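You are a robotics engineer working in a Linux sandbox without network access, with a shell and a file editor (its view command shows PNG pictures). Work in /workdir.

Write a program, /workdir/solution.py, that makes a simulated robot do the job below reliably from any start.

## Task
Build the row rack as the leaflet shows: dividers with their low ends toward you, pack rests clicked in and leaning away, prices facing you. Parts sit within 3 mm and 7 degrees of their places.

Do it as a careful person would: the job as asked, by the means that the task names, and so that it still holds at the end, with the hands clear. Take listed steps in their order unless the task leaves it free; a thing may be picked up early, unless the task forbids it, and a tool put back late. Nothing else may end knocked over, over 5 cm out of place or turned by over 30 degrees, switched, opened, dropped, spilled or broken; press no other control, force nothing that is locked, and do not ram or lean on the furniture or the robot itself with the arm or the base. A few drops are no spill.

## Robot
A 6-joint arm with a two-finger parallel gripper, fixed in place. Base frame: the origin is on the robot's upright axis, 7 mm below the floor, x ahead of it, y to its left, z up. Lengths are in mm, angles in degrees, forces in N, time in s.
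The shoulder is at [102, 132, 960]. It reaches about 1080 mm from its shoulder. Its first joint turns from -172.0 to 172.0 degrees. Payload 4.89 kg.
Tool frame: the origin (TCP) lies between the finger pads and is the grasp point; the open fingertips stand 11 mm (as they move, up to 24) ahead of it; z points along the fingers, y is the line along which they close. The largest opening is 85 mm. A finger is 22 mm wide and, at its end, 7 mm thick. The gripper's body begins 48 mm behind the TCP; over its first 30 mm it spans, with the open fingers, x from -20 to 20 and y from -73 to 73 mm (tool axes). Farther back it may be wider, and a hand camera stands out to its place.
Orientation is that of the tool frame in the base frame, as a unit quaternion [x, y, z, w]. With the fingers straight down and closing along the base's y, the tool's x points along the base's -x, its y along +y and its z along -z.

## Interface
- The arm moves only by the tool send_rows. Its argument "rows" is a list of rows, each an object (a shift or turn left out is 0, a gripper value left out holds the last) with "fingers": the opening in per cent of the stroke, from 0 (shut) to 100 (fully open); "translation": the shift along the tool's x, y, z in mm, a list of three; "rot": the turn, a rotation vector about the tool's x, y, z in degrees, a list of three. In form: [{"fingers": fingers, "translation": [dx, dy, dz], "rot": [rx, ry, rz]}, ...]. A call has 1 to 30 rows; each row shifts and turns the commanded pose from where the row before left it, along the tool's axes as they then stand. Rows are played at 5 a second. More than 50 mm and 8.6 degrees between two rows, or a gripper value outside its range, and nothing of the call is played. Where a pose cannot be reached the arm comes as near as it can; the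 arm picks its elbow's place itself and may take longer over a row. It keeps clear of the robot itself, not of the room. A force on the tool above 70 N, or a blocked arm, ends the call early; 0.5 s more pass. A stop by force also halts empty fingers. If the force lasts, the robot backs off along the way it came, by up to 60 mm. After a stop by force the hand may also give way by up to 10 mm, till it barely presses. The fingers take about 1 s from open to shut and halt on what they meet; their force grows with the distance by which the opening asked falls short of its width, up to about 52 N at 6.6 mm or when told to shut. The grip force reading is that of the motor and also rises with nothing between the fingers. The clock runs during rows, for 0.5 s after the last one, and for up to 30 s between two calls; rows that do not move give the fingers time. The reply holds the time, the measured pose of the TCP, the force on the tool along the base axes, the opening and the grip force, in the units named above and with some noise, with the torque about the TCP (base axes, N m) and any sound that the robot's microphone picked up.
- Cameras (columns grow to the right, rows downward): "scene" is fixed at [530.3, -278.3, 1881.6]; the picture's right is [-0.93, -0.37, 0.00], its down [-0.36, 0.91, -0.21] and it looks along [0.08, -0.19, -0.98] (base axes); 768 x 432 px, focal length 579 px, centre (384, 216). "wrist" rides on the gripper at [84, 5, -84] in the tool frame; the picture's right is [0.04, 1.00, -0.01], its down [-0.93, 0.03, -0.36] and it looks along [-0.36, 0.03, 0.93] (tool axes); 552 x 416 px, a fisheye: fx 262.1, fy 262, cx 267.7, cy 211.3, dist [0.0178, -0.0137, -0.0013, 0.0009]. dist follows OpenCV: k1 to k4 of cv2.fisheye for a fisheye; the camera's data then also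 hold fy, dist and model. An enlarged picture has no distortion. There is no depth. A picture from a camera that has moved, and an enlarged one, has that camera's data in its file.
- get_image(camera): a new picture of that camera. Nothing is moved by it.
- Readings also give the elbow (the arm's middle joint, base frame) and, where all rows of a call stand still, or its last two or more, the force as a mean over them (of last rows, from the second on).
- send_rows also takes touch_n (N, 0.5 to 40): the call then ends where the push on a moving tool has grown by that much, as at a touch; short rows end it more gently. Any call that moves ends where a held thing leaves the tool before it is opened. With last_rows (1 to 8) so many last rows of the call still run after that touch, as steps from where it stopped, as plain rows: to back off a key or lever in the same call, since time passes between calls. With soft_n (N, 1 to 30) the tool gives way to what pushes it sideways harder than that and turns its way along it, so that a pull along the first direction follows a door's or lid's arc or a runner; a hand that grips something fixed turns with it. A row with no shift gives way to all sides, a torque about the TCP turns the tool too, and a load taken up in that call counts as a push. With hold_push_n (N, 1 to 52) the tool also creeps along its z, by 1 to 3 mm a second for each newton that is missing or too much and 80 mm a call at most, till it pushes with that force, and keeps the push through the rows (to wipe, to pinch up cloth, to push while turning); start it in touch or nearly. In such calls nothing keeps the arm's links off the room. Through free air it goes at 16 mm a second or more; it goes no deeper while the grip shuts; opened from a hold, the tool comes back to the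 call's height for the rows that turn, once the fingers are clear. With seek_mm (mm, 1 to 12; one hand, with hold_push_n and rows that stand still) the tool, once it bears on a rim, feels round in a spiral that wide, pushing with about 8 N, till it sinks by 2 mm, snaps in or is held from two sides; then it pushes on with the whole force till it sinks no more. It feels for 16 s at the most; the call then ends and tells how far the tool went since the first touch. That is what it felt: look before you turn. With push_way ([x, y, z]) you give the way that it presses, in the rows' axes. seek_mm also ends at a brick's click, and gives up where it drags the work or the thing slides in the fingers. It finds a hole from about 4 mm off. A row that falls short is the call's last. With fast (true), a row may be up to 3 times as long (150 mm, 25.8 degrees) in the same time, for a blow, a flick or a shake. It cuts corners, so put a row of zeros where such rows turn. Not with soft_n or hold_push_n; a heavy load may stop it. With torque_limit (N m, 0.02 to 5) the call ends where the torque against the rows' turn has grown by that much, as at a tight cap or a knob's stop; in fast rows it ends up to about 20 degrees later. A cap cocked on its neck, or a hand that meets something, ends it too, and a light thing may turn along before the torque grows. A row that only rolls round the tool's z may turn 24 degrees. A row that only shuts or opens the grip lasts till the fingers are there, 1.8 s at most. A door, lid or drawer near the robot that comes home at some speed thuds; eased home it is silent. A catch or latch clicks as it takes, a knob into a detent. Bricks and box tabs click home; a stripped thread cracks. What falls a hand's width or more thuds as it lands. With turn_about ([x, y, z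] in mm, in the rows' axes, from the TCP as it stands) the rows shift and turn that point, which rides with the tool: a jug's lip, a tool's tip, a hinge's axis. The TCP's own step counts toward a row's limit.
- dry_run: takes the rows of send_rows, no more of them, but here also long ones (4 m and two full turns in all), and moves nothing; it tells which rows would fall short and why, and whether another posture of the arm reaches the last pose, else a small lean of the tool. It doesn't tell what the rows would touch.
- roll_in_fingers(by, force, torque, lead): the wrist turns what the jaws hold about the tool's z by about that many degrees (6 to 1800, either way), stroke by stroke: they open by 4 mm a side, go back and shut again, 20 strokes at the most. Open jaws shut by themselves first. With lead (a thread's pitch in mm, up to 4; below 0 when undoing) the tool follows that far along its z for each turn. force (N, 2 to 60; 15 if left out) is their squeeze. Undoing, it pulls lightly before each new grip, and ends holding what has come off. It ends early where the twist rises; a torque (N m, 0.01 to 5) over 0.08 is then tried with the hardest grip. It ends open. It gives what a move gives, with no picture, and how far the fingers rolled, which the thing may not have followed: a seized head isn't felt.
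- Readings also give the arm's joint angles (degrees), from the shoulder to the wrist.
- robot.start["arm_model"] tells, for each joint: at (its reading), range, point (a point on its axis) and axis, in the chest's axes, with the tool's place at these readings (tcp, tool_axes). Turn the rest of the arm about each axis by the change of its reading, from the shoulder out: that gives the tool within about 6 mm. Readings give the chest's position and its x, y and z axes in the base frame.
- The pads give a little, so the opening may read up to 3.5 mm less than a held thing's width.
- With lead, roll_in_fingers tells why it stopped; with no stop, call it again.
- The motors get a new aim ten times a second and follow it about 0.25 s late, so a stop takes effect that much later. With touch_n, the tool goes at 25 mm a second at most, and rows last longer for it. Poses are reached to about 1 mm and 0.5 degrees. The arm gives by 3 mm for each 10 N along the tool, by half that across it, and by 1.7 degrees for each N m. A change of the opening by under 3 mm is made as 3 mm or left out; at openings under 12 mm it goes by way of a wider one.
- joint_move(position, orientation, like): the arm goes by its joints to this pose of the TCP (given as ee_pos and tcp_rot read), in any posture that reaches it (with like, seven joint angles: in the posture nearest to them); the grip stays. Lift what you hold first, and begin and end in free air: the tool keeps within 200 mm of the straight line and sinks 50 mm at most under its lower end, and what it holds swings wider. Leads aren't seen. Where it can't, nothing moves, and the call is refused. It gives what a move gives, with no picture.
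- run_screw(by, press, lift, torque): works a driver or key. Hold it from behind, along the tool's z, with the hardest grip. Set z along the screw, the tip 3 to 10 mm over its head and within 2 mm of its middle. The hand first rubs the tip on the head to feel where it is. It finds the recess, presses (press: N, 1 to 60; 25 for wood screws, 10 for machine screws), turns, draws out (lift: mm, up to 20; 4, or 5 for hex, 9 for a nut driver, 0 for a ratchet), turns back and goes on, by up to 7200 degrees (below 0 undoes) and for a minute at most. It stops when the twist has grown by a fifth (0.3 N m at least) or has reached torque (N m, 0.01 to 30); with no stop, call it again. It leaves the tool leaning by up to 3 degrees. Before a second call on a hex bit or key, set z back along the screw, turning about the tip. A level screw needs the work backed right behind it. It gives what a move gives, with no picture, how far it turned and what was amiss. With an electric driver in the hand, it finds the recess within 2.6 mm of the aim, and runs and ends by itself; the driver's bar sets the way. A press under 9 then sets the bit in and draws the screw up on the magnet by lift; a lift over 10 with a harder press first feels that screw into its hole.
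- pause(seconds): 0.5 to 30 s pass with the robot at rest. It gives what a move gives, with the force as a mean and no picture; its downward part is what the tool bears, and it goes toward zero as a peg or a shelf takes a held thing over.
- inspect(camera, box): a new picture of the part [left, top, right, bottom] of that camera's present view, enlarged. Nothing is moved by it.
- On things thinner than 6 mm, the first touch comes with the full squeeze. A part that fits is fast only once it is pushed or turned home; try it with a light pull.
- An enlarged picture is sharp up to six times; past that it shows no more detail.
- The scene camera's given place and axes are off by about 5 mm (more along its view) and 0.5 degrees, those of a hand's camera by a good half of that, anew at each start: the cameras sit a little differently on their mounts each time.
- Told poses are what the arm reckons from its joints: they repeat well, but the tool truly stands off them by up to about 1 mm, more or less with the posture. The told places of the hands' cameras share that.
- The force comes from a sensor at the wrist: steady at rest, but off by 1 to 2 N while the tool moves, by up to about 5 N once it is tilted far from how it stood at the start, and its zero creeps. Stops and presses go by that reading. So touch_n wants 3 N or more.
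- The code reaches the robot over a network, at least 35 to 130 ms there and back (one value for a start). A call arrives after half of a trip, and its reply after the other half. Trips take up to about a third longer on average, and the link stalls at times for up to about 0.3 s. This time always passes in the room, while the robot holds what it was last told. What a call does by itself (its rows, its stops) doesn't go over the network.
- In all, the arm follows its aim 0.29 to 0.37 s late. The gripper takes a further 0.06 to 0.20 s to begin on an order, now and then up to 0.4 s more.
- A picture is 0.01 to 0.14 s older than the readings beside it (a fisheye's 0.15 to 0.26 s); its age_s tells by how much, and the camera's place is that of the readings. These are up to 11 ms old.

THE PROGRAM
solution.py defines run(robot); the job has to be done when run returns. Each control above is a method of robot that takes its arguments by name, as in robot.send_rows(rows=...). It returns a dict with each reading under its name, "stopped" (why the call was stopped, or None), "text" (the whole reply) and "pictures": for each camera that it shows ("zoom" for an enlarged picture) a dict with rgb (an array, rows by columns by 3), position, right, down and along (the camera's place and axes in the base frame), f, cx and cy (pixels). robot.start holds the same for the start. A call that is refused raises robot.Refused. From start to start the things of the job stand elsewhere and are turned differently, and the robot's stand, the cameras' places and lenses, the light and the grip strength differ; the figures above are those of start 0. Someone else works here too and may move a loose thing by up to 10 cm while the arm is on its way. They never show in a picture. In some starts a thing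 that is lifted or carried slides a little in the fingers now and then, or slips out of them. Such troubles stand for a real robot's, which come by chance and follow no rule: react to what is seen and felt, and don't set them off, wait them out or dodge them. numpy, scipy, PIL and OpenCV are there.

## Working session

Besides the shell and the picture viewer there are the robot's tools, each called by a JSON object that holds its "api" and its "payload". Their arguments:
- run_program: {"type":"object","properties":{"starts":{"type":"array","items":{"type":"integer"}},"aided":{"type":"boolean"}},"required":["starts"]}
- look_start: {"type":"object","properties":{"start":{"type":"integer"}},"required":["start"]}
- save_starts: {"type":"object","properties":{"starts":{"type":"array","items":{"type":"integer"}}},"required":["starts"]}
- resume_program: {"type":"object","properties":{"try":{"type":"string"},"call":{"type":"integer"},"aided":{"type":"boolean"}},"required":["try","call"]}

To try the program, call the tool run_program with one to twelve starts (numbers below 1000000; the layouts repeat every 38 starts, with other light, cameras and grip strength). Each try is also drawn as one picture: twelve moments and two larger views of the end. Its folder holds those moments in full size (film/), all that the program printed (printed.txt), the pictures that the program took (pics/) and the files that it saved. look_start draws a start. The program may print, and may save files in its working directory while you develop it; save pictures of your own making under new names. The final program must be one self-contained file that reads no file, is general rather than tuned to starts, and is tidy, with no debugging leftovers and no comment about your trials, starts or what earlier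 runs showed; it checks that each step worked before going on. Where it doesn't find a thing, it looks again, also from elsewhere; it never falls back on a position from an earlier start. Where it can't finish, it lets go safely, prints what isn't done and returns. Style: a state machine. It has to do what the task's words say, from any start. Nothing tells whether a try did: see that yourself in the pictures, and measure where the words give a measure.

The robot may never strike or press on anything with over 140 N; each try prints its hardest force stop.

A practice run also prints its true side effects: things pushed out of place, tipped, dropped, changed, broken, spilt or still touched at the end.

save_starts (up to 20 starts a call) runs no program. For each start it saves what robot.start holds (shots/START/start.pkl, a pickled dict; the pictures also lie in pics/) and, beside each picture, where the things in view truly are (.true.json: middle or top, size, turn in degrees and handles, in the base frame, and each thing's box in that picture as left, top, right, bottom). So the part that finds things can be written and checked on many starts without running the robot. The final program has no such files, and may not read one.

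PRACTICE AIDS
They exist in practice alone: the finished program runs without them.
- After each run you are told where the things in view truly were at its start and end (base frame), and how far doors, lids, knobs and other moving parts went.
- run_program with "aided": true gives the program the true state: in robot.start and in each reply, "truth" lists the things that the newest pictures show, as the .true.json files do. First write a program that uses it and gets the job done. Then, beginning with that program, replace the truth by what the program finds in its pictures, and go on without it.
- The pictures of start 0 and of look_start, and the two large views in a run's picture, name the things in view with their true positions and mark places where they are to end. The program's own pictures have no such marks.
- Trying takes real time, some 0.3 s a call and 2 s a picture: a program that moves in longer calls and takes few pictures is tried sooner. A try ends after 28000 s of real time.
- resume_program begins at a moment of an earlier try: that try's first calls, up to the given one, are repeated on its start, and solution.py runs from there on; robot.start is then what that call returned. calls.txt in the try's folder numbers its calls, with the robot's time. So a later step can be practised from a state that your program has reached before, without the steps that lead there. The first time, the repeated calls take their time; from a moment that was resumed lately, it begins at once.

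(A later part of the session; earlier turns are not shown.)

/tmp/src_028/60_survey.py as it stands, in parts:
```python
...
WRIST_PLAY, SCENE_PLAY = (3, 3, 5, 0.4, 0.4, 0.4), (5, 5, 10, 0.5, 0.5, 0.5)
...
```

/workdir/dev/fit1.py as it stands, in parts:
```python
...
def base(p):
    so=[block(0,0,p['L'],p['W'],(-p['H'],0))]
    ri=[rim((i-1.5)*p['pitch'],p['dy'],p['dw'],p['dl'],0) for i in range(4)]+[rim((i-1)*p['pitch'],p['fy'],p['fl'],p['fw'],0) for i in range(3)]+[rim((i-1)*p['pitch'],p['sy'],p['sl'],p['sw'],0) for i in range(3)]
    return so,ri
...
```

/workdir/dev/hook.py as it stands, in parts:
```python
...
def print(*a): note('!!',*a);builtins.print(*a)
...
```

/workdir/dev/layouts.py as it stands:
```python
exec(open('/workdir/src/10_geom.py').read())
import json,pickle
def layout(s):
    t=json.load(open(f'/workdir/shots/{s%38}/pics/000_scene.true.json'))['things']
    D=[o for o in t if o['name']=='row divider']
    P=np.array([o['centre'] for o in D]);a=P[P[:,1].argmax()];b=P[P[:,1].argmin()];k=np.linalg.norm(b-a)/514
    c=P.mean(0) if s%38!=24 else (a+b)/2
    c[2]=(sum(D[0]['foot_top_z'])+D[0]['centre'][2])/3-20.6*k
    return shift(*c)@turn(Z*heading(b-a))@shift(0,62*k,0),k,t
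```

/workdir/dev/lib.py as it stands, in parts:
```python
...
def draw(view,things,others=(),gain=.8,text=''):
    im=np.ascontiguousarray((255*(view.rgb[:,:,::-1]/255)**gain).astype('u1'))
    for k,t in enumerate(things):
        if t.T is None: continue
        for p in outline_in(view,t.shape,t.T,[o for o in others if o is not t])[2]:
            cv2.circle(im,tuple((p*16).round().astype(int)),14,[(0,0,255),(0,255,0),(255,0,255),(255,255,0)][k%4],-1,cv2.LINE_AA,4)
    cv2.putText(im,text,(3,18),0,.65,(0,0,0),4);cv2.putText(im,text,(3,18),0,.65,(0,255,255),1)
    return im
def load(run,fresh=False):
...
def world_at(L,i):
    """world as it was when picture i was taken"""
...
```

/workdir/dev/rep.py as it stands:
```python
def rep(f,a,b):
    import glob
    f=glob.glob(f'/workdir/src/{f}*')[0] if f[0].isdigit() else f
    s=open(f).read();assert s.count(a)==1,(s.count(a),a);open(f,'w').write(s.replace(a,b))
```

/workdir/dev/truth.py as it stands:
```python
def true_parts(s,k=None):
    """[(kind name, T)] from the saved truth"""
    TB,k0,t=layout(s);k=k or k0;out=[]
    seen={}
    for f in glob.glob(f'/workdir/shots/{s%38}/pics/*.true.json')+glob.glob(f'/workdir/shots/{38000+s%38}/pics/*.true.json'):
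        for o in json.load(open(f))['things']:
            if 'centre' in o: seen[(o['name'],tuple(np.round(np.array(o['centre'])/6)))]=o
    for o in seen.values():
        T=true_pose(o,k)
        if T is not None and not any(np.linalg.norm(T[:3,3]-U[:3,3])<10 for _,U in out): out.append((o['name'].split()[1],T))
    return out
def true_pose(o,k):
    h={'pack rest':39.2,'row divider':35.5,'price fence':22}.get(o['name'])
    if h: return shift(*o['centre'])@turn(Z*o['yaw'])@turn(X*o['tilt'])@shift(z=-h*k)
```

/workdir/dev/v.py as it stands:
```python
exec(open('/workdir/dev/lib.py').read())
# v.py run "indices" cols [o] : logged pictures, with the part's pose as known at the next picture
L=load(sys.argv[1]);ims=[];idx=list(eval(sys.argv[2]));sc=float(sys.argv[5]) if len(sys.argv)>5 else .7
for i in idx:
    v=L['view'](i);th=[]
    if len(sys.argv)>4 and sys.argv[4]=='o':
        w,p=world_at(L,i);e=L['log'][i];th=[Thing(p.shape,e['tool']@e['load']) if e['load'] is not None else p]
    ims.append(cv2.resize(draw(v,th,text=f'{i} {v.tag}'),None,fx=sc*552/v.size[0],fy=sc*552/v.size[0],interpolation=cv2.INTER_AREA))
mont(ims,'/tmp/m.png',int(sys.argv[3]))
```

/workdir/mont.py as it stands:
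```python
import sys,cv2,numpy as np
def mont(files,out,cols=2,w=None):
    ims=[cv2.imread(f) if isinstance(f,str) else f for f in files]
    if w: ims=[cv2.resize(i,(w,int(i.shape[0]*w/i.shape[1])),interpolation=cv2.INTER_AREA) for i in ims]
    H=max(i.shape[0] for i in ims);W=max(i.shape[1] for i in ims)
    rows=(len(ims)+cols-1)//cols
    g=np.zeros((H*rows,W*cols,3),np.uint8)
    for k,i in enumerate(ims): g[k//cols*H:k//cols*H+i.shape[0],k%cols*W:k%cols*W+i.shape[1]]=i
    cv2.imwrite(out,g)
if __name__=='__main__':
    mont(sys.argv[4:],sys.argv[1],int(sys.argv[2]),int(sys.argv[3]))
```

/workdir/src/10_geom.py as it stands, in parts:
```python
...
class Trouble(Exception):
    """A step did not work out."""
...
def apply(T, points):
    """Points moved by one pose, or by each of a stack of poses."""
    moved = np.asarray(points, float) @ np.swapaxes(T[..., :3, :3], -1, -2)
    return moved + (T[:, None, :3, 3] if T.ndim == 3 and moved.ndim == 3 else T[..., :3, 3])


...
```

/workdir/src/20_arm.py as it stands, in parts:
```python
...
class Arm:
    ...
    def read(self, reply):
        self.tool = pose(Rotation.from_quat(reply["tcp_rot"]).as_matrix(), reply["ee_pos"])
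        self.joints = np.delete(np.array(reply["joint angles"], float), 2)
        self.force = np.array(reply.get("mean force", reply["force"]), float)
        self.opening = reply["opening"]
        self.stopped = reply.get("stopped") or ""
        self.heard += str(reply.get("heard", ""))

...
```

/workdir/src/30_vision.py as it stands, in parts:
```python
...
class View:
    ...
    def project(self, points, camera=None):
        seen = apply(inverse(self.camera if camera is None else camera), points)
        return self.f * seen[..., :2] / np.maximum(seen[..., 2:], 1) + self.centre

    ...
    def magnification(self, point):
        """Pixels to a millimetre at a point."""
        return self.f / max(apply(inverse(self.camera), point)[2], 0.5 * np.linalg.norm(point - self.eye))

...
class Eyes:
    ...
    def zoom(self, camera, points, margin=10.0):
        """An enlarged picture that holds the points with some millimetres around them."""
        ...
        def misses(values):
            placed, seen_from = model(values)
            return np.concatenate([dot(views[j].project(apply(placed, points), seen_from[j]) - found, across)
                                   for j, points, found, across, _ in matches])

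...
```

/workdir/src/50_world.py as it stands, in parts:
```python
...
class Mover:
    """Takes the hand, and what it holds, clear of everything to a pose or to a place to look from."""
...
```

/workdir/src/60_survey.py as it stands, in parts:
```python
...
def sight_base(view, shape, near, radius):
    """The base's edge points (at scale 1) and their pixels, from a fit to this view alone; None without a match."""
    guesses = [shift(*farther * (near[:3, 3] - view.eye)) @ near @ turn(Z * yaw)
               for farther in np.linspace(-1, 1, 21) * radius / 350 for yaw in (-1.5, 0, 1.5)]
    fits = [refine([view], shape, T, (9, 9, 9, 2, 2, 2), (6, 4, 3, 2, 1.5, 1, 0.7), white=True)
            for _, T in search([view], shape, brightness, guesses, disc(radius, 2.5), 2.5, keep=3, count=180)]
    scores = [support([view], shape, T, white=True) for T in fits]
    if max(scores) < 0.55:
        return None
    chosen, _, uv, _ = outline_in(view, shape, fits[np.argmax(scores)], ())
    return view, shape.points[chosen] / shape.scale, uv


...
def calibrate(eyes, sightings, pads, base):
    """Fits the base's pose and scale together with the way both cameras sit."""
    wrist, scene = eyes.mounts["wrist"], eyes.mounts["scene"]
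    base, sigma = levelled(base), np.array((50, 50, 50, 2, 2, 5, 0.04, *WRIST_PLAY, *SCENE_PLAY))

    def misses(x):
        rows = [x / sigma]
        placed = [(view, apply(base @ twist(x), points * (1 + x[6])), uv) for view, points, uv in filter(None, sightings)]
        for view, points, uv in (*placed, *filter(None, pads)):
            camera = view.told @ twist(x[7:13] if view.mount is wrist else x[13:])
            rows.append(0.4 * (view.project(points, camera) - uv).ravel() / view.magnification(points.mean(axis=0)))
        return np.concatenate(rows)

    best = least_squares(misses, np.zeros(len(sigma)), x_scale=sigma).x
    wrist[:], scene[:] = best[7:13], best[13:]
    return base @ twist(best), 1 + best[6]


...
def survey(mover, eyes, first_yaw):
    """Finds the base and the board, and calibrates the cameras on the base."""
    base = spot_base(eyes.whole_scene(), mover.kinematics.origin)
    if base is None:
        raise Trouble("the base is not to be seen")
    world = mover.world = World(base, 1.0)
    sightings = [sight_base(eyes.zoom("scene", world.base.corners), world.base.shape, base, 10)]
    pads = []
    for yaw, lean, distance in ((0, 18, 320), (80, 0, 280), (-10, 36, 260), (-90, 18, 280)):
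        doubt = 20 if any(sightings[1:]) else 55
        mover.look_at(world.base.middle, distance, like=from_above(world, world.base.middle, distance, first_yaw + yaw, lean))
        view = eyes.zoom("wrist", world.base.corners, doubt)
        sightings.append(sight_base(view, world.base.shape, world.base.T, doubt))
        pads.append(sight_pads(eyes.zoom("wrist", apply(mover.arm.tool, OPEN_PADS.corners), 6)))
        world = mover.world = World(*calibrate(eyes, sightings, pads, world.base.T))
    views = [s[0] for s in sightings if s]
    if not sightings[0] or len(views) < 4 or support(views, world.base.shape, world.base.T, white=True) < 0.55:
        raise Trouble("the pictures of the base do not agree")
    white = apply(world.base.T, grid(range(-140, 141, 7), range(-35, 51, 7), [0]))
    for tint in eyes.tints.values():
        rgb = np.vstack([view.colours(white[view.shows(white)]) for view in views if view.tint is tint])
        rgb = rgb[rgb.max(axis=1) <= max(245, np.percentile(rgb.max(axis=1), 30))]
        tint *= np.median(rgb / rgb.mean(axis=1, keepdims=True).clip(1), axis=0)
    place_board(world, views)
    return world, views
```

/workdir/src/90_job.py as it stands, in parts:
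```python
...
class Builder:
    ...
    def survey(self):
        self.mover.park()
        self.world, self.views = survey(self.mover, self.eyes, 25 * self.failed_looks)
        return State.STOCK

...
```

View /tmp/m.png

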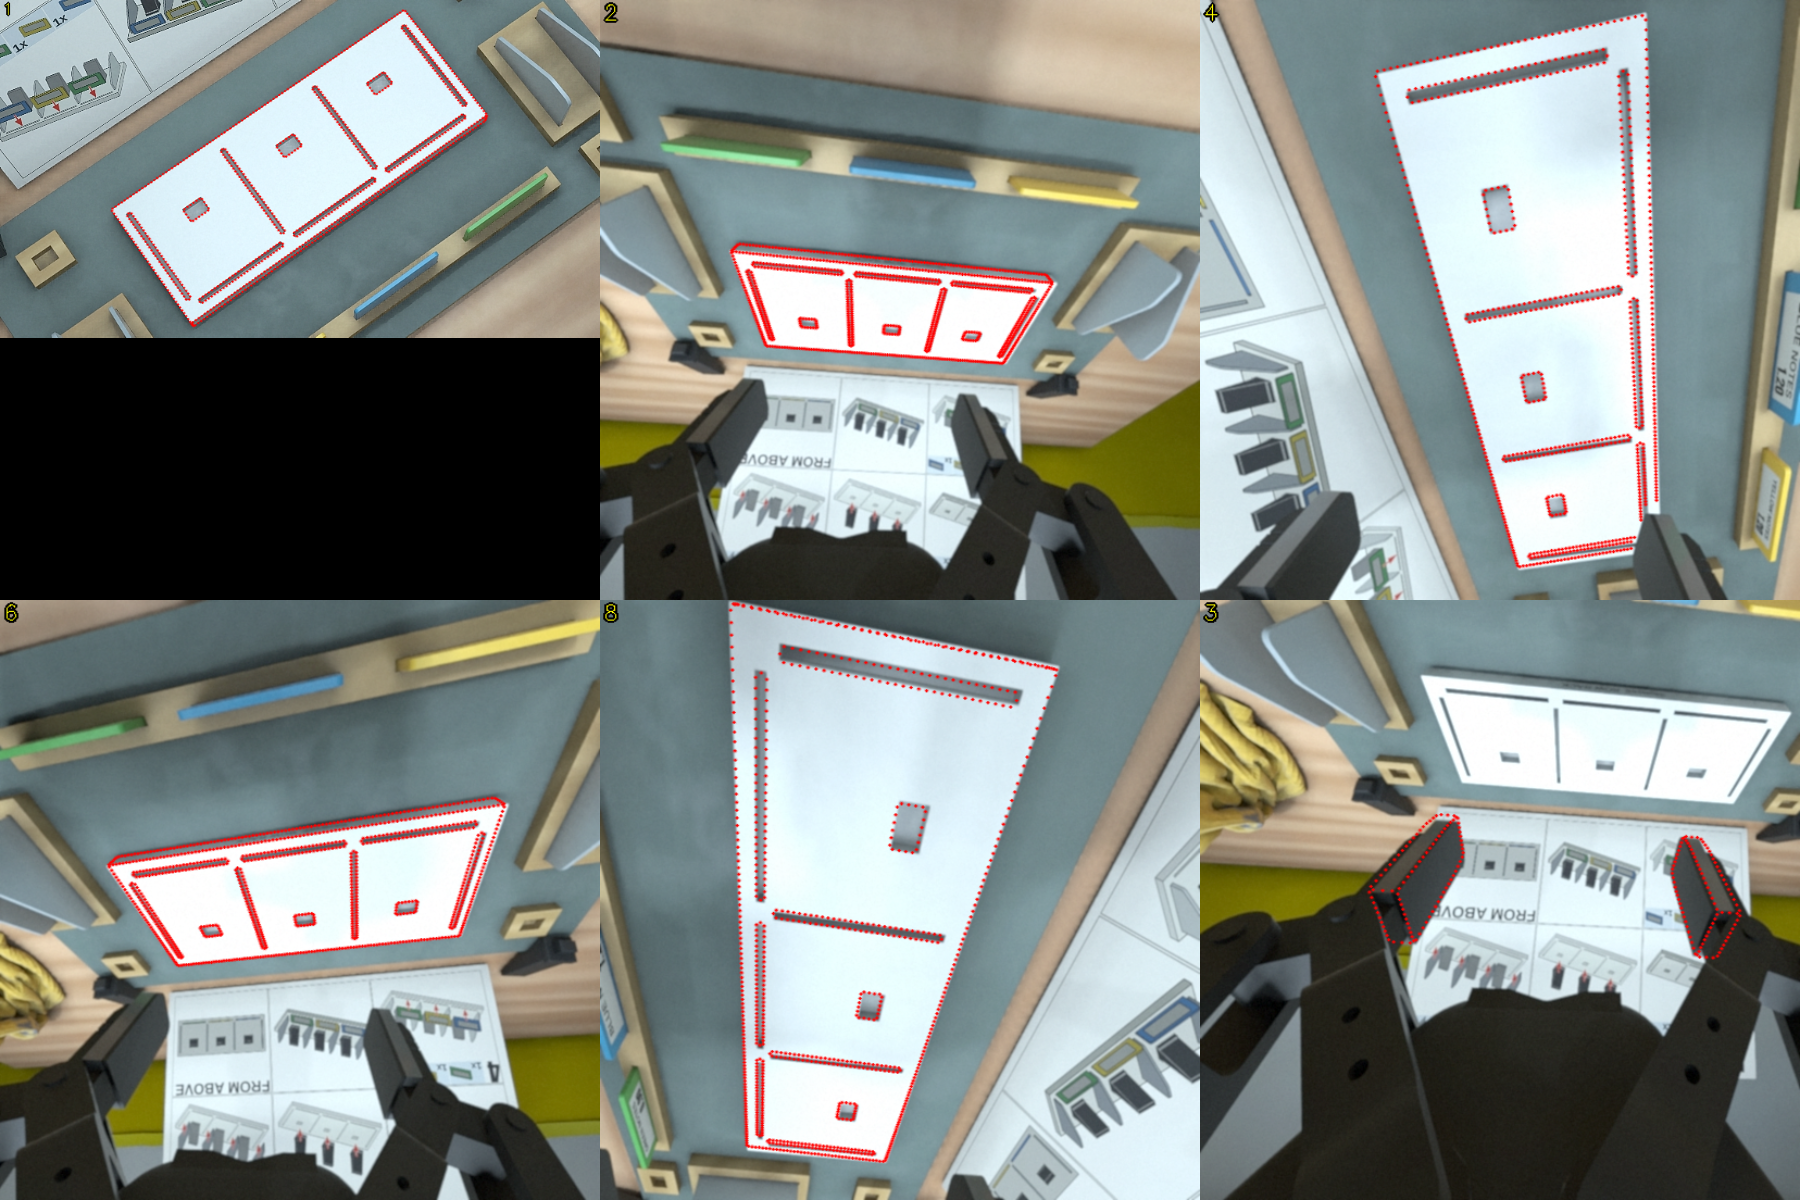

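```bash
cd /workdir && cat > dev/t_survey.py <<'E'
exec(open('/workdir/dev/lib.py').read())
_sp=sight_pads;_sb=sight_base;_su=support;_ca=calibrate;SC=[]
def support(*a,**k):
    r=_su(*a,**k);SC.append(r);return r
def sight_pads(v):
    del SC[:];r=_sp(v);P.append(max(SC));return r
def sight_base(*a):
    del SC[:];r=_sb(*a);Q.append(max(SC));return r
def calibrate(eyes,sightings,pads,base):
    T,k=_ca(eyes,sightings,pads,base);RES[:]=[]
    for v,p,uv in [(v,apply(T,p*k),uv) for v,p,uv in filter(None,sightings)]+list(filter(None,pads)):
        RES.append(np.sqrt(np.mean((v.project(p)-uv)**2))/v.magnification(p.mean(0)))
    return T,k
for d in sorted(glob.glob('runs/%s*/log.pkl'%sys.argv[1])):
    P=[];Q=[];RES=[]
    run=d[5:-8];L=load(run,True)
    if 'base' not in L: continue
    vs=L['tagged']('survey');it=iter(vs);eyes=L['eyes'];eyes.whole_scene=lambda:next(it);eyes.zoom=lambda *a:next(it)
    m=Mover(L['arm'],eyes);m.look_at=lambda *a,**k:None;m.park=lambda:None;t0=time.time();place_board=lambda *a:None
    try: survey(m,eyes,0)
    except Trouble as e: print(e)
    w=m.world;TB,k,t=layout(L['s'])
    print(run[:3],run[-2:],'k %+.4f'%(w.scale-k),'base',np.array(Q),'pads',np.array(P),'res',np.array(RES),'all %.2f'%SC[-1],'maxz %.1f'%np.abs(np.r_[eyes.mounts['wrist']/WRIST_PLAY,eyes.mounts['scene']/SCENE_PLAY]).max(),flush=True)
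E
python dev/t_survey.py 0
```

```text
Traceback (most recent call last):
  File "/workdir/dev/t_survey.py", line 16, in <module>
    run=d[5:-8];L=load(run,True)
                  ~~~~^^^^^^^^^^
  File "<string>", line 20, in load
AttributeError: 'list' object has no attribute 'get'
```

```bash
cd /workdir && ls runs | head -30 | tr '\n' ' '; (python dev/t_survey.py '02[89]' > /tmp/o1 &  python dev/t_survey.py 030 > /tmp/o2; wait); cat /tmp/o1 /tmp/o2
```

```text
016_start42 022_start38002 022_start38007 022_start38009 022_start38011 022_start38012 022_start38017 022_start38023 022_start38030 023_start38000 023_start38002 023_start38009 023_start38011 023_start38019 023_start38023 023_start38030 023_start38035 024_start38000 024_start42 025_start38000 025_start42 028_start38002 028_start38008 028_start38009 028_start38010 028_start38011 028_start38012 028_start38013 028_start38014 028_start38015 028 02 k -0.0029 base [0.98 0.97 0.99 0.84 0.98] pads [0.7  0.7  0.75 0.76] res [0.05 0.06 0.07 0.07 0.07 0.09 0.13 0.27 0.23] all 0.96 maxz 1.0
028 09 k +0.0002 base [0.96 0.95 0.98 0.99 0.98] pads [0.74 0.76 0.78 0.75] res [0.04 0.19 0.13 0.07 0.15 0.25 0.3  0.23 0.11] all 0.98 maxz 1.8
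028 12 k -0.0027 base [0.93 0.93 0.97 0.99 0.97] pads [0.83 0.81 0.84 0.78] res [0.08 0.18 0.17 0.14 0.18 0.24 0.27 0.2  0.09] all 0.96 maxz 0.8
028 14 k -0.0051 base [0.98 0.97 0.98 0.98 0.97] pads [0.78 0.76 0.81 0.82] res [0.05 0.1  0.03 0.06 0.12 0.19 0.21 0.06 0.09] all 0.98 maxz 0.9
028 15 k -0.0027 base [0.86 0.95 0.98 0.84 0.97] pads [0.84 0.78 0.78 0.83] res [0.02 0.13 0.09 0.1  0.11 0.22 0.23 0.15 0.02] all 0.91 maxz 1.3
028 18 k -0.0064 base [0.95 0.95 0.98 0.85 0.98] pads [0.85 0.83 0.85 0.87] res [0.04 0.11 0.09 0.09 0.13 0.23 0.07 0.19 0.11] all 0.95 maxz 0.9
028 21 k -0.0043 base [0.92 0.92 0.98 0.92 0.98] pads [0.78 0.78 0.77 0.75] res [0.06 0.05 0.1  0.11 0.06 0.36 0.3  0.18 0.33] all 0.94 maxz 1.5
029 08 k -0.0042 base [0.89 0.94 0.98 0.96 0.97] pads [0.77 0.82 0.79 0.77] res [0.04 0.15 0.14 0.31 0.17 0.16 0.18 0.12 0.15] all 0.96 maxz 0.8
029 10 k -0.0053 base [0.88 0.96 0.98 0.97 0.98] pads [0.78 0.79 0.8  0.8 ] res [0.05 0.1  0.06 0.07 0.13 0.25 0.23 0.11 0.27] all 0.96 maxz 0.6
029 11 k -0.0011 base [0.96 0.92 0.97 0.96 0.98] pads [0.75 0.75 0.76 0.77] res [0.03 0.14 0.09 0.07 0.07 0.11 0.28 0.28 0.06] all 0.96 maxz 1.3
029 13 k -0.0040 base [0.94 0.94 0.98 0.99 0.97] pads [0.79 0.81 0.83 0.8 ] res [0.06 0.12 0.12 0.1  0.12 0.1  0.16 0.2  0.13] all 0.97 maxz 1.2
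029 15 k -0.0037 base [0.86 0.95 0.98 0.83 0.97] pads [0.84 0.8  0.78 0.81] res [0.04 0.38 0.24 0.21 0.24 0.42 0.27 0.27 0.13] all 0.91 maxz 1.6
029 16 k -0.0063 base [0.91 0.91 0.99 0.92 0.98] pads [0.77 0.8  0.8  0.76] res [0.04 0.16 0.1  0.11 0.24 0.18 0.13 0.12 0.14] all 0.95 maxz 0.6
029 17 k -0.0054 base [0.92 0.93 0.98 0.99 0.98] pads [0.8  0.79 0.83 0.74] res [0.   0.23 0.1  0.17 0.23 0.32 0.13 0.13 0.06] all 0.96 maxz 0.7
029 19 k -0.0038 base [0.98 0.91 0.99 0.99 0.98] pads [0.76 0.8  0.8  0.83] res [0.08 0.11 0.07 0.08 0.1  0.14 0.07 0.13 0.17] all 0.98 maxz 1.0
029 20 k -0.0032 base [0.92 0.93 0.97 0.99 0.97] pads [0.48 0.49 0.81 0.77] res [0.04 0.13 0.1  0.09 0.2  0.15 0.1 ] all 0.96 maxz 1.0
029 22 k -0.0016 base [0.97 0.91 0.98 0.98 0.98] pads [0.76 0.77 0.8  0.76] res [0.04 0.17 0.1  0.04 0.14 0.19 0.04 0.14 0.13] all 0.97 maxz 0.6
029 23 k -0.0031 base [0.97 0.97 0.99 0.83 0.98] pads [0.48 0.56 0.79 0.78] res [0.05 0.08 0.06 0.11 0.12 0.07 0.07] all 0.95 maxz 1.3
029 25 k -0.0031 base [0.83 0.9  0.98 0.91 0.97] pads [0.84 0.84 0.85 0.83] res [0.02 0.08 0.06 0.09 0.14 0.24 0.12 0.17 0.06] all 0.92 maxz 1.4
030 26 k -0.0025 base [0.9  0.93 0.98 0.94 0.98] pads [0.49 0.45 0.77 0.77] res [0.03 0.09 0.07 0.19 0.14 0.2  0.25] all 0.95 maxz 1.1
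030 27 k -0.0029 base [0.98 0.94 0.98 0.95 0.97] pads [0.81 0.82 0.79 0.8 ] res [0.03 0.06 0.05 0.07 0.09 0.06 0.11 0.13 0.11] all 0.97 maxz 0.9
030 28 k -0.0013 base [0.96 0.95 0.97 0.96 0.97] pads [0.82 0.81 0.82 0.81] res [0.05 0.08 0.12 0.1  0.07 0.29 0.26 0.19 0.23] all 0.97 maxz 1.0
030 29 k -0.0057 base [0.98 0.94 0.98 0.95 0.97] pads [0.82 0.83 0.8  0.82] res [0.05 0.17 0.11 0.23 0.18 0.14 0.19 0.23 0.17] all 0.96 maxz 0.9
030 30 k -0.0045 base [0.95 0.95 0.98 0.95 0.97] pads [0.8  0.8  0.8  0.83] res [0.05 0.07 0.08 0.09 0.11 0.12 0.05 0.12 0.07] all 0.96 maxz 1.0
030 31 k -0.0066 base [0.97 0.94 0.98 0.94 0.97] pads [0.75 0.76 0.78 0.77] res [0.07 0.13 0.14 0.2  0.23 0.18 0.25 0.34 0.13] all 0.96 maxz 1.8
030 32 k -0.0038 base [0.97 0.91 0.98 0.92 0.98] pads [0.53 0.78 0.83 0.8 ] res [0.02 0.08 0.05 0.06 0.15 0.21 0.25 0.16] all 0.96 maxz 0.8
030 33 k -0.0045 base [0.92 0.93 0.98 0.99 0.97] pads [0.75 0.74 0.78 0.72] res [0.03 0.13 0.12 0.11 0.22 0.16 0.17 0.06 0.23] all 0.96 maxz 1.2
030 34 k -0.0028 base [0.92 0.95 0.98 0.85 0.98] pads [0.82 0.75 0.77 0.77] res [0.01 0.09 0.13 0.14 0.12 0.32 0.33 0.24 0.15] all 0.94 maxz 0.8
030 35 k -0.0038 base [0.87 0.96 0.98 0.95 0.98] pads [0.76 0.75 0.76 0.75] res [0.02 0.06 0.04 0.06 0.09 0.15 0.12 0.08 0.  ] all 0.96 maxz 0.8
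030 36 k -0.0355 base [0.97 0.66 0.98 0.92 0.99] pads [0.79 0.78 0.63 0.56] res [0.24 2.64 1.15 0.93 1.21 0.88 1.06] all 0.71 maxz 3.8
030 37 k -0.0028 base [0.96 0.93 0.98 0.94 0.98] pads [0.82 0.77 0.81 0.8 ] res [0.05 0.08 0.04 0.08 0.12 0.18 0.27 0.05 0.15] all 0.97 maxz 0.7
```

```bash
cd /workdir && cat > /tmp/e.py <<'E'
exec(open('dev/rep.py').read())
rep('60','2.5, keep=3, count=180)]','2.5, keep=5, count=180)]')
rep('60','''    if max(scores) < 0.55:
        return None
    chosen''','''    if max(scores) < 0.73:
        return None
    chosen''')
rep('60','''x_scale=sigma).x
''','''x_scale=sigma).x
    if misses(best).std() > 0.25:
        raise Trouble("the pictures of the base do not agree")
''')
rep('60','''    sightings = [sight_base(eyes.zoom("scene", world.base.corners), world.base.shape, base, 10)]
    pads = []
''','''    views = [eyes.zoom("scene", world.base.corners)]
    sightings, pads = [sight_base(views[0], world.base.shape, base, 10)], []
''')
rep('60','''        view = eyes.zoom("wrist", world.base.corners, doubt)
        sightings.append(sight_base(view, world.base.shape, world.base.T, doubt))
''','''        views.append(eyes.zoom("wrist", world.base.corners, doubt))
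        sightings = [sighting or sight_base(view, world.base.shape, world.base.T, doubt)
                     for sighting, view in itertools.zip_longest(sightings, views)]
''')
rep('60','''    views = [s[0] for s in sightings if s]
    if not sightings[0] or len(views) < 4 or support(views, world.base.shape, world.base.T, white=True) < 0.55:
        raise Trouble("the pictures of the base do not agree")
''','''    if not sightings[0] or sightings.count(None) > 1:
        raise Trouble("too few pictures show the base")
''')
E
python /tmp/e.py; python dev/t_survey.py '030*3[56]'; grep -n -B14 -A8 -m1 "!! PUT" runs/030_start38035/trace.txt | cut -c1-170
```

```text
030 35 k -0.0043 base [0.87 0.97 0.98 0.95 0.98] pads [0.76 0.75 0.76 0.75] res [0.02 0.04 0.03 0.07 0.07 0.16 0.11 0.09 0.01] all 0.55 maxz 0.8
030 36 k -0.0020 base [0.97 0.88 0.98 0.91 0.99] pads [0.79 0.79 0.77 0.73] res [0.07 0.12 0.07 0.13 0.14 0.15 0.14 0.13 0.18] all 0.42 maxz 1.1
148- 333.6 LOCATE 2 real 500
149- 344.1   match 0.96 [70, 71, 72] [-264.1   49.3    4.7   93.2  -82.   -49.1] vs guess [-0.   0.6 -0.2  0.3  0.1  0.7]
150- 344.1 JUDGE 2 real 510
151- 344.1 TAKE 2 real 510
152- 344.1   plan grip 31 w 33 cost 17 tilt 57 -> stop [ 228. -149.  -14.] tilt 61 4.3s
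153- 353.5   still True 73 0.87
154- 356.7      #254 12 {'touch_n': 6} [ 0.5 -0.1  0.4] F [1.1 0.2 1.4] o 45.1  
155- 358.3      #255 1  [ 0.5 -0.2  0.5] F [1.1 0.2 1.4] o 35.6  
156- 360.1      #256 4 {'touch_n': 15} [ 0.3  0.2 17.7] F [1.  0.4 0.6] o 35.6  
157- 360.1   took [-0.6  0.   4.6  0.  -0.1  0. ]
158- 360.1 PUT 2 real 524
159- 370.1   host True [74] [0.87 0.44 0.29] [ 0.1  0.1  0.  -0.   0.   0. ]
160- 370.1   load 0.54 75 in tool [ 0.6 -0.1 -3.5 -0.   0.  -0. ]
161- 375.4   load 0.35 76 in tool [-5.4  0.   2.2 -0.  -8.4  0. ]
162: 375.4 !! PUT: it can't be seen how the part sits in the fingers
163- 375.4 RETHINK 2 real 562
164- 377.3   load 0.36 77 in tool [-5.5  0.   2.2 -0.  -8.4 -0. ]
165- 377.3 !! RETHINK: it can't be seen how the part sits in the fingers
166- 377.3 RETHINK 2 real 564
167- 379.3   load 0.36 78 in tool [-5.5  0.   2.3 -0.  -8.4  0. ]
168- 379.3 !! RETHINK: it can't be seen how the part sits in the fingers
169- 379.3 RETHINK 2 real 566
170- 381.3   load 0.36 79 in tool [-5.8  0.  -3.5  0.  -5.5  0. ]
```

```bash
cd /workdir && python dev/v.py 030_start38035 "73,75,76" 3 o 1.1
```

```text
(no output)
```

View /tmp/m.png

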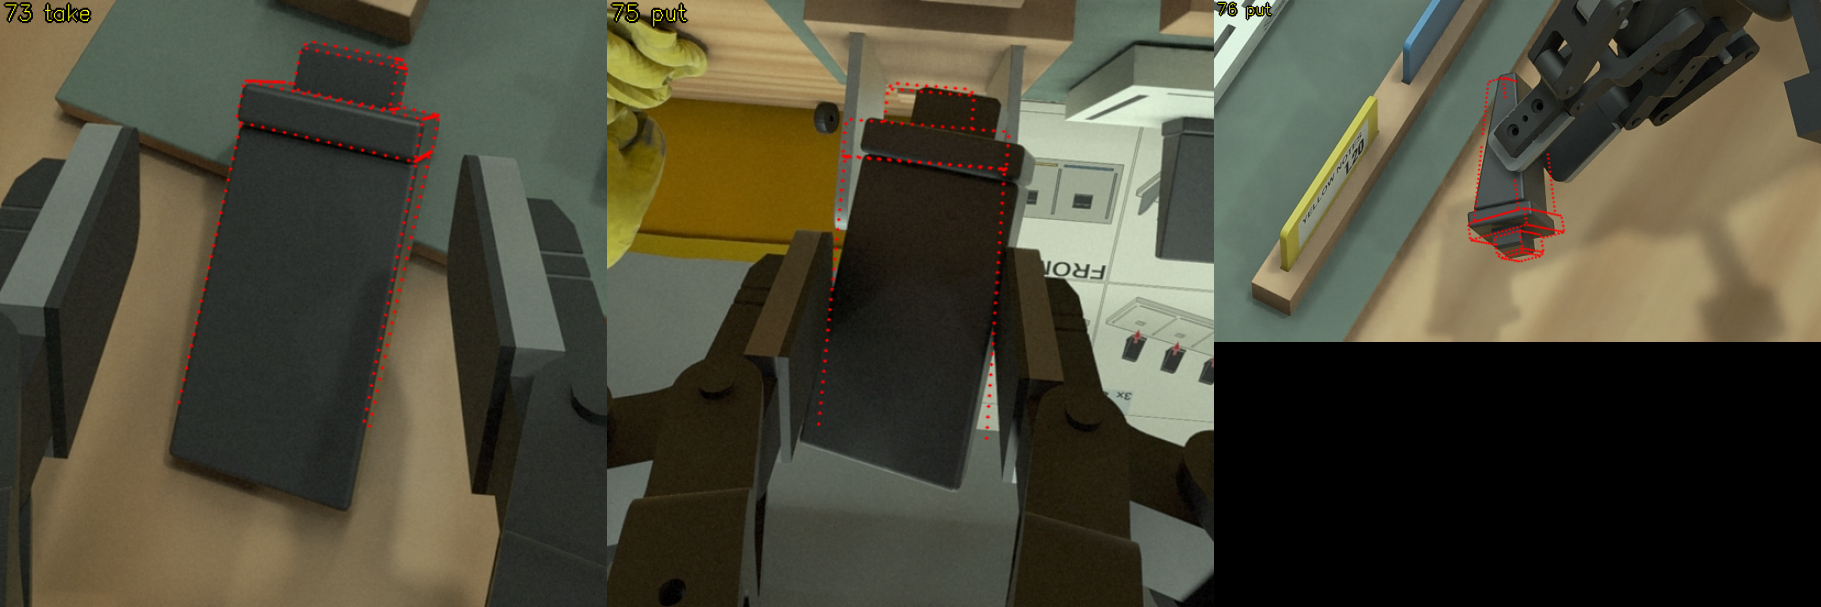

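```bash
cd /workdir && grep -n -B22 -A14 -m1 "!! TAKE: the fingers" runs/030_start38027/trace.txt | cut -c1-170; echo;  grep -n -B10 -A34 -m1 "!! TAKE: the fingers" runs/030_start38037/trace.txt | cut -c1-170
```

```text
475-1015.5 SEARCH 7 real 1477
476-1035.5   match 0.84 [168, 171, 174] [  -5.4 -135.     1.2   -0.4  149.2  100.6] vs guess [ 0.6 16.2  3.6 22.  -1.2  0.1]
477-1035.5   match 0.84 [168, 171, 174] [  -5.4 -135.     1.2 -112.    -0.3   -0.1] vs guess [ -0.6 -16.2   3.6 -22.    1.2   0.1]
478-1035.5   match 0.83 [168, 171, 174] [ -5.5 -94.8 -14.7   1.4 -96.  151.5] vs guess [ 1.3 -0.4  0.1 25.3 -2.8 -0.5]
479-1035.5   match 0.83 [168, 171, 174] [ -5.5 -94.8 -14.7  64.7   0.9  -0.6] vs guess [ -1.3   0.4   0.1 -25.3   2.8  -0.5]
480-1035.5   match 0.84 [168, 171, 174] [  -5.4 -135.     1.2   -0.4  149.2  100.6] vs guess [12.8 16.2  5.4 22.  -1.2  0.1]
481-1035.5   match 0.84 [168, 171, 174] [  -5.4 -135.     1.2 -112.    -0.3   -0.1] vs guess [-12.8 -16.2   5.4 -22.    1.2   0.1]
482-1035.5   match 0.83 [168, 171, 174] [ -5.5 -94.8 -14.7  64.8   0.9  -0.6] vs guess [-10.2   0.4   0.5 -25.2  -5.1  -2.2]
483-1035.5   match 0.81 [168, 171, 174] [  -5.5  -94.7  -14.7    0.1  100.6 -149. ] vs guess [13.6 -0.3 -0.9 21.9 -2.7  0.7]
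484-1035.5   match 0.84 [168, 171, 174] [  -5.3 -135.     1.2   -0.4  149.2  100.6] vs guess [ 1.9  8.8  0.5 24.4  1.4  1.5]
485-1035.5   match 0.83 [168, 171, 174] [ -5.5 -94.8 -14.7   1.3 -96.  151.5] vs guess [-10.3   3.2  -1.   -2.7  -9.2 -15.1]
486-1035.5   match 0.00 [168, 171, 174] [-107.  -444.1  -24.6  -44.2  -91.2   51.7] vs guess [-0.5  1.6  0.3 -0.8 -2.8  1.4]
487-1072.8   match 0.94 [177, 178, 179] [  -5.7 -135.     1.3   -0.3  148.9  101.1] vs guess [ 0.3  0.1 -0.  -0.3 -0.   0. ]
488-1072.8 JUDGE 7 real 1547
489-1072.8   price 3.0
490-1072.8 TAKE 7 real 1547
491-1072.8   plan grip 236 w 44 cost 79 tilt 15 -> stop [209. -40.  29.] tilt 90 1.6s
492-1084.2   still True 180 0.96
493-1087.8      #716 14 {'touch_n': 6} [ 0.2 -1.2 -4.9] F [-0.2  2.   1.5] o 55.9  
494-1090.0      #717 1  [ 0.2 -2.1  1.2] F [-6.7  2.2 12.8] o 33.2  
495-1092.1      #718 1  [ 0.2 -2.   2. ] F [-0.2  1.3 -1. ] o 45.6  
496-1094.0      #719 6  [-0.1  8.3 33.7] F [-0.3  0.9 -1. ] o 45.6  
497:1094.0 !! TAKE: the fingers did not close on the part
498-1094.0 CHOOSE 7 real 1565
499-1094.0 LOCATE 7 real 1565
500-1101.6   match 0.87 [181, 182, 183] [  -5.3 -131.3  -12.8   -2.   127.1  126.3] vs guess [ -0.3 -11.7   8.6 -21.3  -0.   -1.3]
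501-1101.6 JUDGE 7 real 1573
502-1101.6   price 6.0
503-1101.6 TAKE 7 real 1573
504-1101.6 !! TAKE: there is no way to take the fence home
505-1101.6 CHOOSE 7 real 1573
506-1101.6 LOCATE 7 real 1573
507-1110.0   match 0.88 [184, 185, 186] [  -5.3 -131.3  -13.5   -2.1  126.4  126.5] vs guess [ 0.1 -0.7  0.  -0.4 -0.2 -0.3]
508-1110.0 JUDGE 7 real 1581
509-1110.0   price 9.0
510-1110.0 TAKE 7 real 1582
511-1110.0 !! TAKE: there is no way to take the fence home

415- 900.5 JUDGE 7 real 1289
416- 900.5   price 3.0
417- 900.5 TAKE 7 real 1289
418- 900.5   plan grip 176 w 43 cost 80 tilt 32 -> stop [ -21. -140.   29.] tilt 58 2.1s
419- 906.7   still True 168 0.95
420- 909.9      #632 14 {'touch_n': 6} [-0.1  0.5 -0.2] F [-1.6  0.7  1.8] o 55.1 stopped in row 13: the force on the tool c 
421- 911.2      #633 3  [-0.   0.5  0.6] F [-0.7  0.4  0.6] o 55.1  
422- 913.1      #634 1  [0.3 0.4 1.7] F [-0.4  0.1  2.5] o 30.8  
423- 914.3      #635 1  [ 0.1 -0.4  0.4] F [-0.4  0.3  1.4] o 42.9  
424- 916.2      #636 6  [ 0.7 -7.1 40.2] F [-0.7  0.4  0.5] o 42.9  
425: 916.2 !! TAKE: the fingers did not close on the part
426- 916.2 CHOOSE 7 real 1304
427- 916.2 LOCATE 7 real 1304
428- 924.5   match 0.93 [169, 170, 171] [   5.3 -169.1  -14.3   -3.2 -138.2  112.2] vs guess [-0.2  0.8  6.   4.   3.7 -0.2]
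429- 924.5 JUDGE 7 real 1313
430- 924.5   price 6.0
431- 924.5 TAKE 7 real 1313
432- 924.5   plan grip 178 w 43 cost 80 tilt 24 -> stop [ -21. -140.   29.] tilt 66 2.0s
433- 930.3   still True 172 0.95
434- 933.8      #649 14 {'touch_n': 6} [-0.2  0.3 -4. ] F [-0.8  0.7  2. ] o 55.1  
435- 937.1      #650 1  [1.3 3.6 1.5] F [ 0.9 -2.2 11.1] o 30.8 stopped in row 1: the held thing left the  
436- 938.2      #651 1  [1.3 3.4 1.5] F [-0.8  0.5  0.4] o 42.9  
437- 940.2      #652 7  [ 1.3 -1.4 41.2] F [-0.6  0.6  0.2] o 42.9  
438- 940.2 !! TAKE: the part slipped out of the fingers
439- 940.2 CHOOSE 7 real 1329
440- 940.2 LOCATE 7 real 1329
441- 948.4   match 0.87 [173, 174, 175] [   4.4 -175.4  -16.8    0.1  137.  -115.6] vs guess [ 0.6  1.1  6.7  2.2 -3.3  0.2]
442- 948.4 JUDGE 7 real 1338
443- 948.4   price 9.0
444- 948.4 TAKE 7 real 1338
445- 948.4 !! TAKE: there is no way to take the fence home
446- 948.4 CHOOSE 7 real 1338
447- 948.4 LOCATE 7 real 1338
448- 956.3   match 0.93 [176, 177, 178] [   4.4 -175.5  -15.7   -0.1  137.9 -114.7] vs guess [ 0.  -1.1 -0.1 -0.9  0.  -0.2]
449- 956.3 JUDGE 7 real 1346
450- 956.3   price 12.0
451- 956.3 TAKE 7 real 1346
452- 956.3 !! TAKE: there is no way to take the fence home
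453- 956.3 CHOOSE 7 real 1346
454- 956.3 LOCATE 8 real 1346
455- 965.6   match 0.95 [179, 180, 181] [ 117.2 -164.3  -17.1   -0.1    0.    14.8] vs guess [ 0.4  0.1 -0.1  0.1  0.2  0. ]
456- 965.6 JUDGE 8 real 1354
457- 965.6   price 3.0
458- 965.6 TAKE 8 real 1354
459- 965.6   plan grip 12 w 4 cost 0 tilt 0 -> home [  0. -51. -10.] tilt 0 1.0s
```

```bash
cd /workdir && head -12 runs/030_start38028/trace.txt | cut -c1-150;  grep -n -B12 -A24 -m1 "!! TAKE: the fingers" runs/030_start38028/trace.txt | cut -c1-170; grep -E "plan grip|#[0-9]+ 1  " runs/030_start38028/trace.txt | awk '$1>560 && $1<1000' | cut -c1-100 | head -50
```

```text
   0.0 SURVEY  real 0
  21.2 STOCK  real 28
  73.7   hues [-160.76   57.04  134.18]
  73.7   match 0.91 [2, 4, 6, 8] [-256.5  -60.7  -15.7   -0.8    0.2  -90.2] vs guess [-0.7 -1.  -1.6  3.3 -0.4 -0.2]
  73.7   match 0.62 [2, 4, 6, 8] [-212.2  -57.9  -29.7   -0.8   13.3  -90.3] vs guess [ -3.5  -3.1 -15.8  -5.    8.   -0.3]
  73.7   match 0.86 [2, 4, 6, 8] [208.3 -61.2 -14.    0.2   0.2 -90. ] vs guess [-0.2  0.2  0.2  4.   0.2 -0. ]
  73.7   match 0.89 [2, 4, 6, 8] [256.3 -60.5 -14.2   1.   -0.4 -89.5] vs guess [-0.9  1.   0.   4.9  0.4  0.5]
  73.7   match 0.67 [2, 4, 6, 8] [  -9.8 -142.4  -14.1   -0.5   -0.2    0.1] vs guess [-9.7  2.8  1.3 -0.5 -0.2 -2.9]
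  73.7   match 0.88 [2, 4, 6, 8] [-118.4 -142.6  -13.8   -0.6    0.4    0.1] vs guess [-1.4  0.1  1.6 -0.6  0.4  0.1]
  73.7   match 0.89 [2, 4, 6, 8] [ 135.4 -128.4  -16.7   -0.3   -0.4   -1.6] vs guess [ 0.6 -1.5 -1.3 -0.3 -0.4 -1.6]
  73.7   match 0.77 [2, 4, 6, 8] [292.4   9.7   2.9  77.4 -92.  -64.8] vs guess [ 0.1 -0.4 -1.   0.1  1.3 -0.6]
  73.7   match 0.81 [2, 4, 6, 8] [ 182.7 -199.    -1.3   94.8   77.    72.2] vs guess [   2.2   -9.6    2.7    2.1  -27.5 -161.9]
302- 698.4   match 0.91 [111, 114, 117] [-158.3  -56.8  -15.9   49.1  -49.1  -80.7] vs guess [-8.8  0.2  1.2  1.4  5.5  2.2]
303- 698.4   match 0.67 [111, 114, 117] [-155.3  -15.8  -64.3    4.7    6.1   89.7] vs guess [-2.  -0.2 -2.5  6.7  1.6 11.2]
304- 735.7   match 0.91 [120, 121, 122] [-158.5  -56.3  -14.6   50.8  -50.6  -79. ] vs guess [-0.5  1.1  0.7  2.3  0.6  0.7]
305- 735.7 JUDGE 4 real 984
306- 735.7 TAKE 4 real 984
307- 735.7   plan grip 208 w 70 cost 80 tilt 35 -> stop [-255.  -68.   33.] tilt 58 0.6s
308- 742.0   still True 123 0.95
309- 745.9      #470 14 {'touch_n': 6} [-1.5  0.  -5.9] F [-2.3  0.   5.6] o 82.6 stopped in row 14: the force on the tool c 
310- 747.2      #471 3  [-0.5  0.  -3. ] F [-2.4  0.8  3.6] o 82.6  
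311- 749.1      #472 1  [-3.2 -0.4  1.9] F [-5.6  5.3 10.8] o 58.9  
312- 751.3      #473 1  [-3.6 -0.5  3.4] F [-1.9  0.6  3.9] o 71.7  
313- 753.2      #474 6  [11.9 -0.5 35.2] F [-2.6  0.4  3.5] o 71.7  
314: 753.2 !! TAKE: the fingers did not close on the part
315- 753.2 CHOOSE 4 real 999
316- 753.2 LOCATE 4 real 999
317- 762.2   match 0.90 [124, 125, 126] [-156.2  -54.8  -15.    52.   -51.   -78.7] vs guess [-1.5  0.6 -2.2  1.   0.4 -0.4]
318- 762.2 JUDGE 4 real 1008
319- 762.2 TAKE 4 real 1008
320- 762.2   plan grip 208 w 70 cost 80 tilt 35 -> stop [-255.  -68.   33.] tilt 58 0.9s
321- 768.3   still True 127 0.92
322- 772.0      #487 14 {'touch_n': 6} [-1.2  0.5 -5.6] F [-2.3  0.   4.6] o 82.6  
323- 774.1      #488 1  [-3.8 -0.5  1.9] F [-4.   4.1 15. ] o 60.2  
324- 776.7      #489 1  [-4.2 -0.5  2.6] F [-2.3  0.4  4.5] o 72.3  
325- 778.8      #490 7  [10.7 -0.4 32.2] F [-2.2  0.5  4. ] o 72.3  
326- 778.8 !! TAKE: the fingers did not close on the part
327- 778.8 CHOOSE 4 real 1023
328- 778.8 LOCATE 4 real 1023
329- 787.5   match 0.94 [128, 129, 130] [-155.2  -54.5  -14.7   52.6  -51.   -78.2] vs guess [-0.3  0.6 -0.8  0.5  0.5  0.1]
330- 787.5 JUDGE 4 real 1032
331- 787.5 TAKE 4 real 1032
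332- 787.5   plan grip 208 w 70 cost 80 tilt 35 -> stop [-255.  -68.   33.] tilt 58 2.2s
333- 794.9   still True 131 0.93
334- 798.5      #503 14 {'touch_n': 6} [-1.8  0.1 -5.7] F [-2.7  0.5  4.5] o 82.6  
335- 800.7      #504 1  [-4.5 -0.2  2. ] F [-4.4  5.1 14.6] o 60.2  
336- 802.9      #505 1  [-4.1 -0.4  2.8] F [-1.9  0.9  3.9] o 72.3  
337- 805.0      #506 7  [10.4  0.3 32.7] F [-1.8  1.   3.4] o 72.3  
338- 805.0 !! TAKE: the fingers did not close on the part
 560.4   plan grip 654 w 18 cost 40 tilt 27 -> home [  0.  18. -10.] tilt 27 0.6s
 570.4      #356 1  [ 0.1  0.6 -0.5] F [ 0.1  1.9 -0.7] o 17.6  
 604.2      #378 1  [-0.3  0.7  1.8] F [-1.9 -1.8 -1.1] o 30.1  
 626.4   plan grip 14 w 4 cost 0 tilt 0 -> home [-150.    3.  -10.] tilt 0 0.8s
 639.8      #402 1  [-0.3  0.3 -0.6] F [-1.6  1.4  0.4] o 3.5  
 657.3      #411 1  [-0.2  0.5  0.9] F [-0.3 -0.  -0. ] o 16.0  
 735.7   plan grip 208 w 70 cost 80 tilt 35 -> stop [-255.  -68.   33.] tilt 58 0.6s
 749.1      #472 1  [-3.2 -0.4  1.9] F [-5.6  5.3 10.8] o 58.9  
 751.3      #473 1  [-3.6 -0.5  3.4] F [-1.9  0.6  3.9] o 71.7  
 762.2   plan grip 208 w 70 cost 80 tilt 35 -> stop [-255.  -68.   33.] tilt 58 0.9s
 774.1      #488 1  [-3.8 -0.5  1.9] F [-4.   4.1 15. ] o 60.2  
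 776.7      #489 1  [-4.2 -0.5  2.6] F [-2.3  0.4  4.5] o 72.3  
 787.5   plan grip 208 w 70 cost 80 tilt 35 -> stop [-255.  -68.   33.] tilt 58 2.2s
 800.7      #504 1  [-4.5 -0.2  2. ] F [-4.4  5.1 14.6] o 60.2  
 802.9      #505 1  [-4.1 -0.4  2.8] F [-1.9  0.9  3.9] o 72.3  
 813.6   plan grip 210 w 70 cost 80 tilt 28 -> stop [-208.  -68.   33.] tilt 66 3.0s
 827.1      #520 1  [-3.7  0.4  0.8] F [-4.2  2.9 14.7] o 60.5  
 829.7      #521 1  [-5.5  0.3  4.1] F [-1.8  0.4  3.3] o 73.3  
 840.4   plan grip 223 w 70 cost 80 tilt 27 -> stop [  50. -203.  -24.] tilt 24 2.0s
 855.1      #536 1  [-3.3  1.2  0.6] F [-1.8 -0.6 11.6] o 60.8  
 857.2      #537 1  [-4.1  1.   2.3] F [-1.5 -0.9 -1.9] o 73.3  
 868.8   plan grip 206 w 70 cost 80 tilt 40 -> stop [-255.  -68.   33.] tilt 50 2.1s
 885.5      #553 1  [-4.9 -0.6  0.9] F [-3.4  6.4 11.8] o 54.1  
 887.5      #554 1  [-4.9 -0.3  0.4] F [-1.9  0.8  4.5] o 66.6  
 898.8   plan grip 213 w 70 cost 80 tilt 17 -> stop [-208.  -68.   33.] tilt 74 5.1s
 913.8      #569 1  [-4.  -1.6 -1.4] F [-4.5  4.3  9.6] o 59.5  
 916.0      #570 1  [-4.7 -1.8 -1.3] F [-1.4  0.6  1.9] o 71.7  
 926.5   plan grip 210 w 70 cost 80 tilt 24 -> stop [-208.  -68.   33.] tilt 66 2.2s
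 944.2      #586 1  [-4.2 -1.5 -2.3] F [-5.   5.2  8.9] o 59.5  
 946.1      #587 1  [-5.2 -1.6 -1.6] F [-1.8  1.   2.4] o 71.7  
 956.9   plan grip 213 w 70 cost 80 tilt 16 -> stop [-208.  -68.   33.] tilt 74 2.0s
 971.3      #602 1  [-4.6 -1.6 -1.3] F [-4.5  5.1 10.2] o 59.5  
 973.4      #603 1  [-5.2 -1.6 -0.8] F [-1.7 -0.1  1.5] o 71.7  
 984.0   plan grip 210 w 70 cost 80 tilt 24 -> stop [-208.  -68.   33.] tilt 66 1.8s
```

```bash
cd /workdir && python - <<'E'
exec(open('/workdir/dev/lib.py').read())
ims=[]
for run,idx in (('030_start38028',(1,120,121,123)),('030_start38027',(177,178,180,181)),('030_start38037',(165,166,168,173))):
    L=load(run)
    for i in idx:
        v=L['view'](i);th=[]
        if v.tag=='take': w,p=world_at(L,i);th=[p]
        ims.append(cv2.resize(draw(v,th,text=f'{run[-5:]} {i} {v.tag}'),None,fx=470/v.size[0],fy=470/v.size[0],interpolation=cv2.INTER_AREA))
mont(ims,'/tmp/m.png',4)
E
```

```text
(no output)
```

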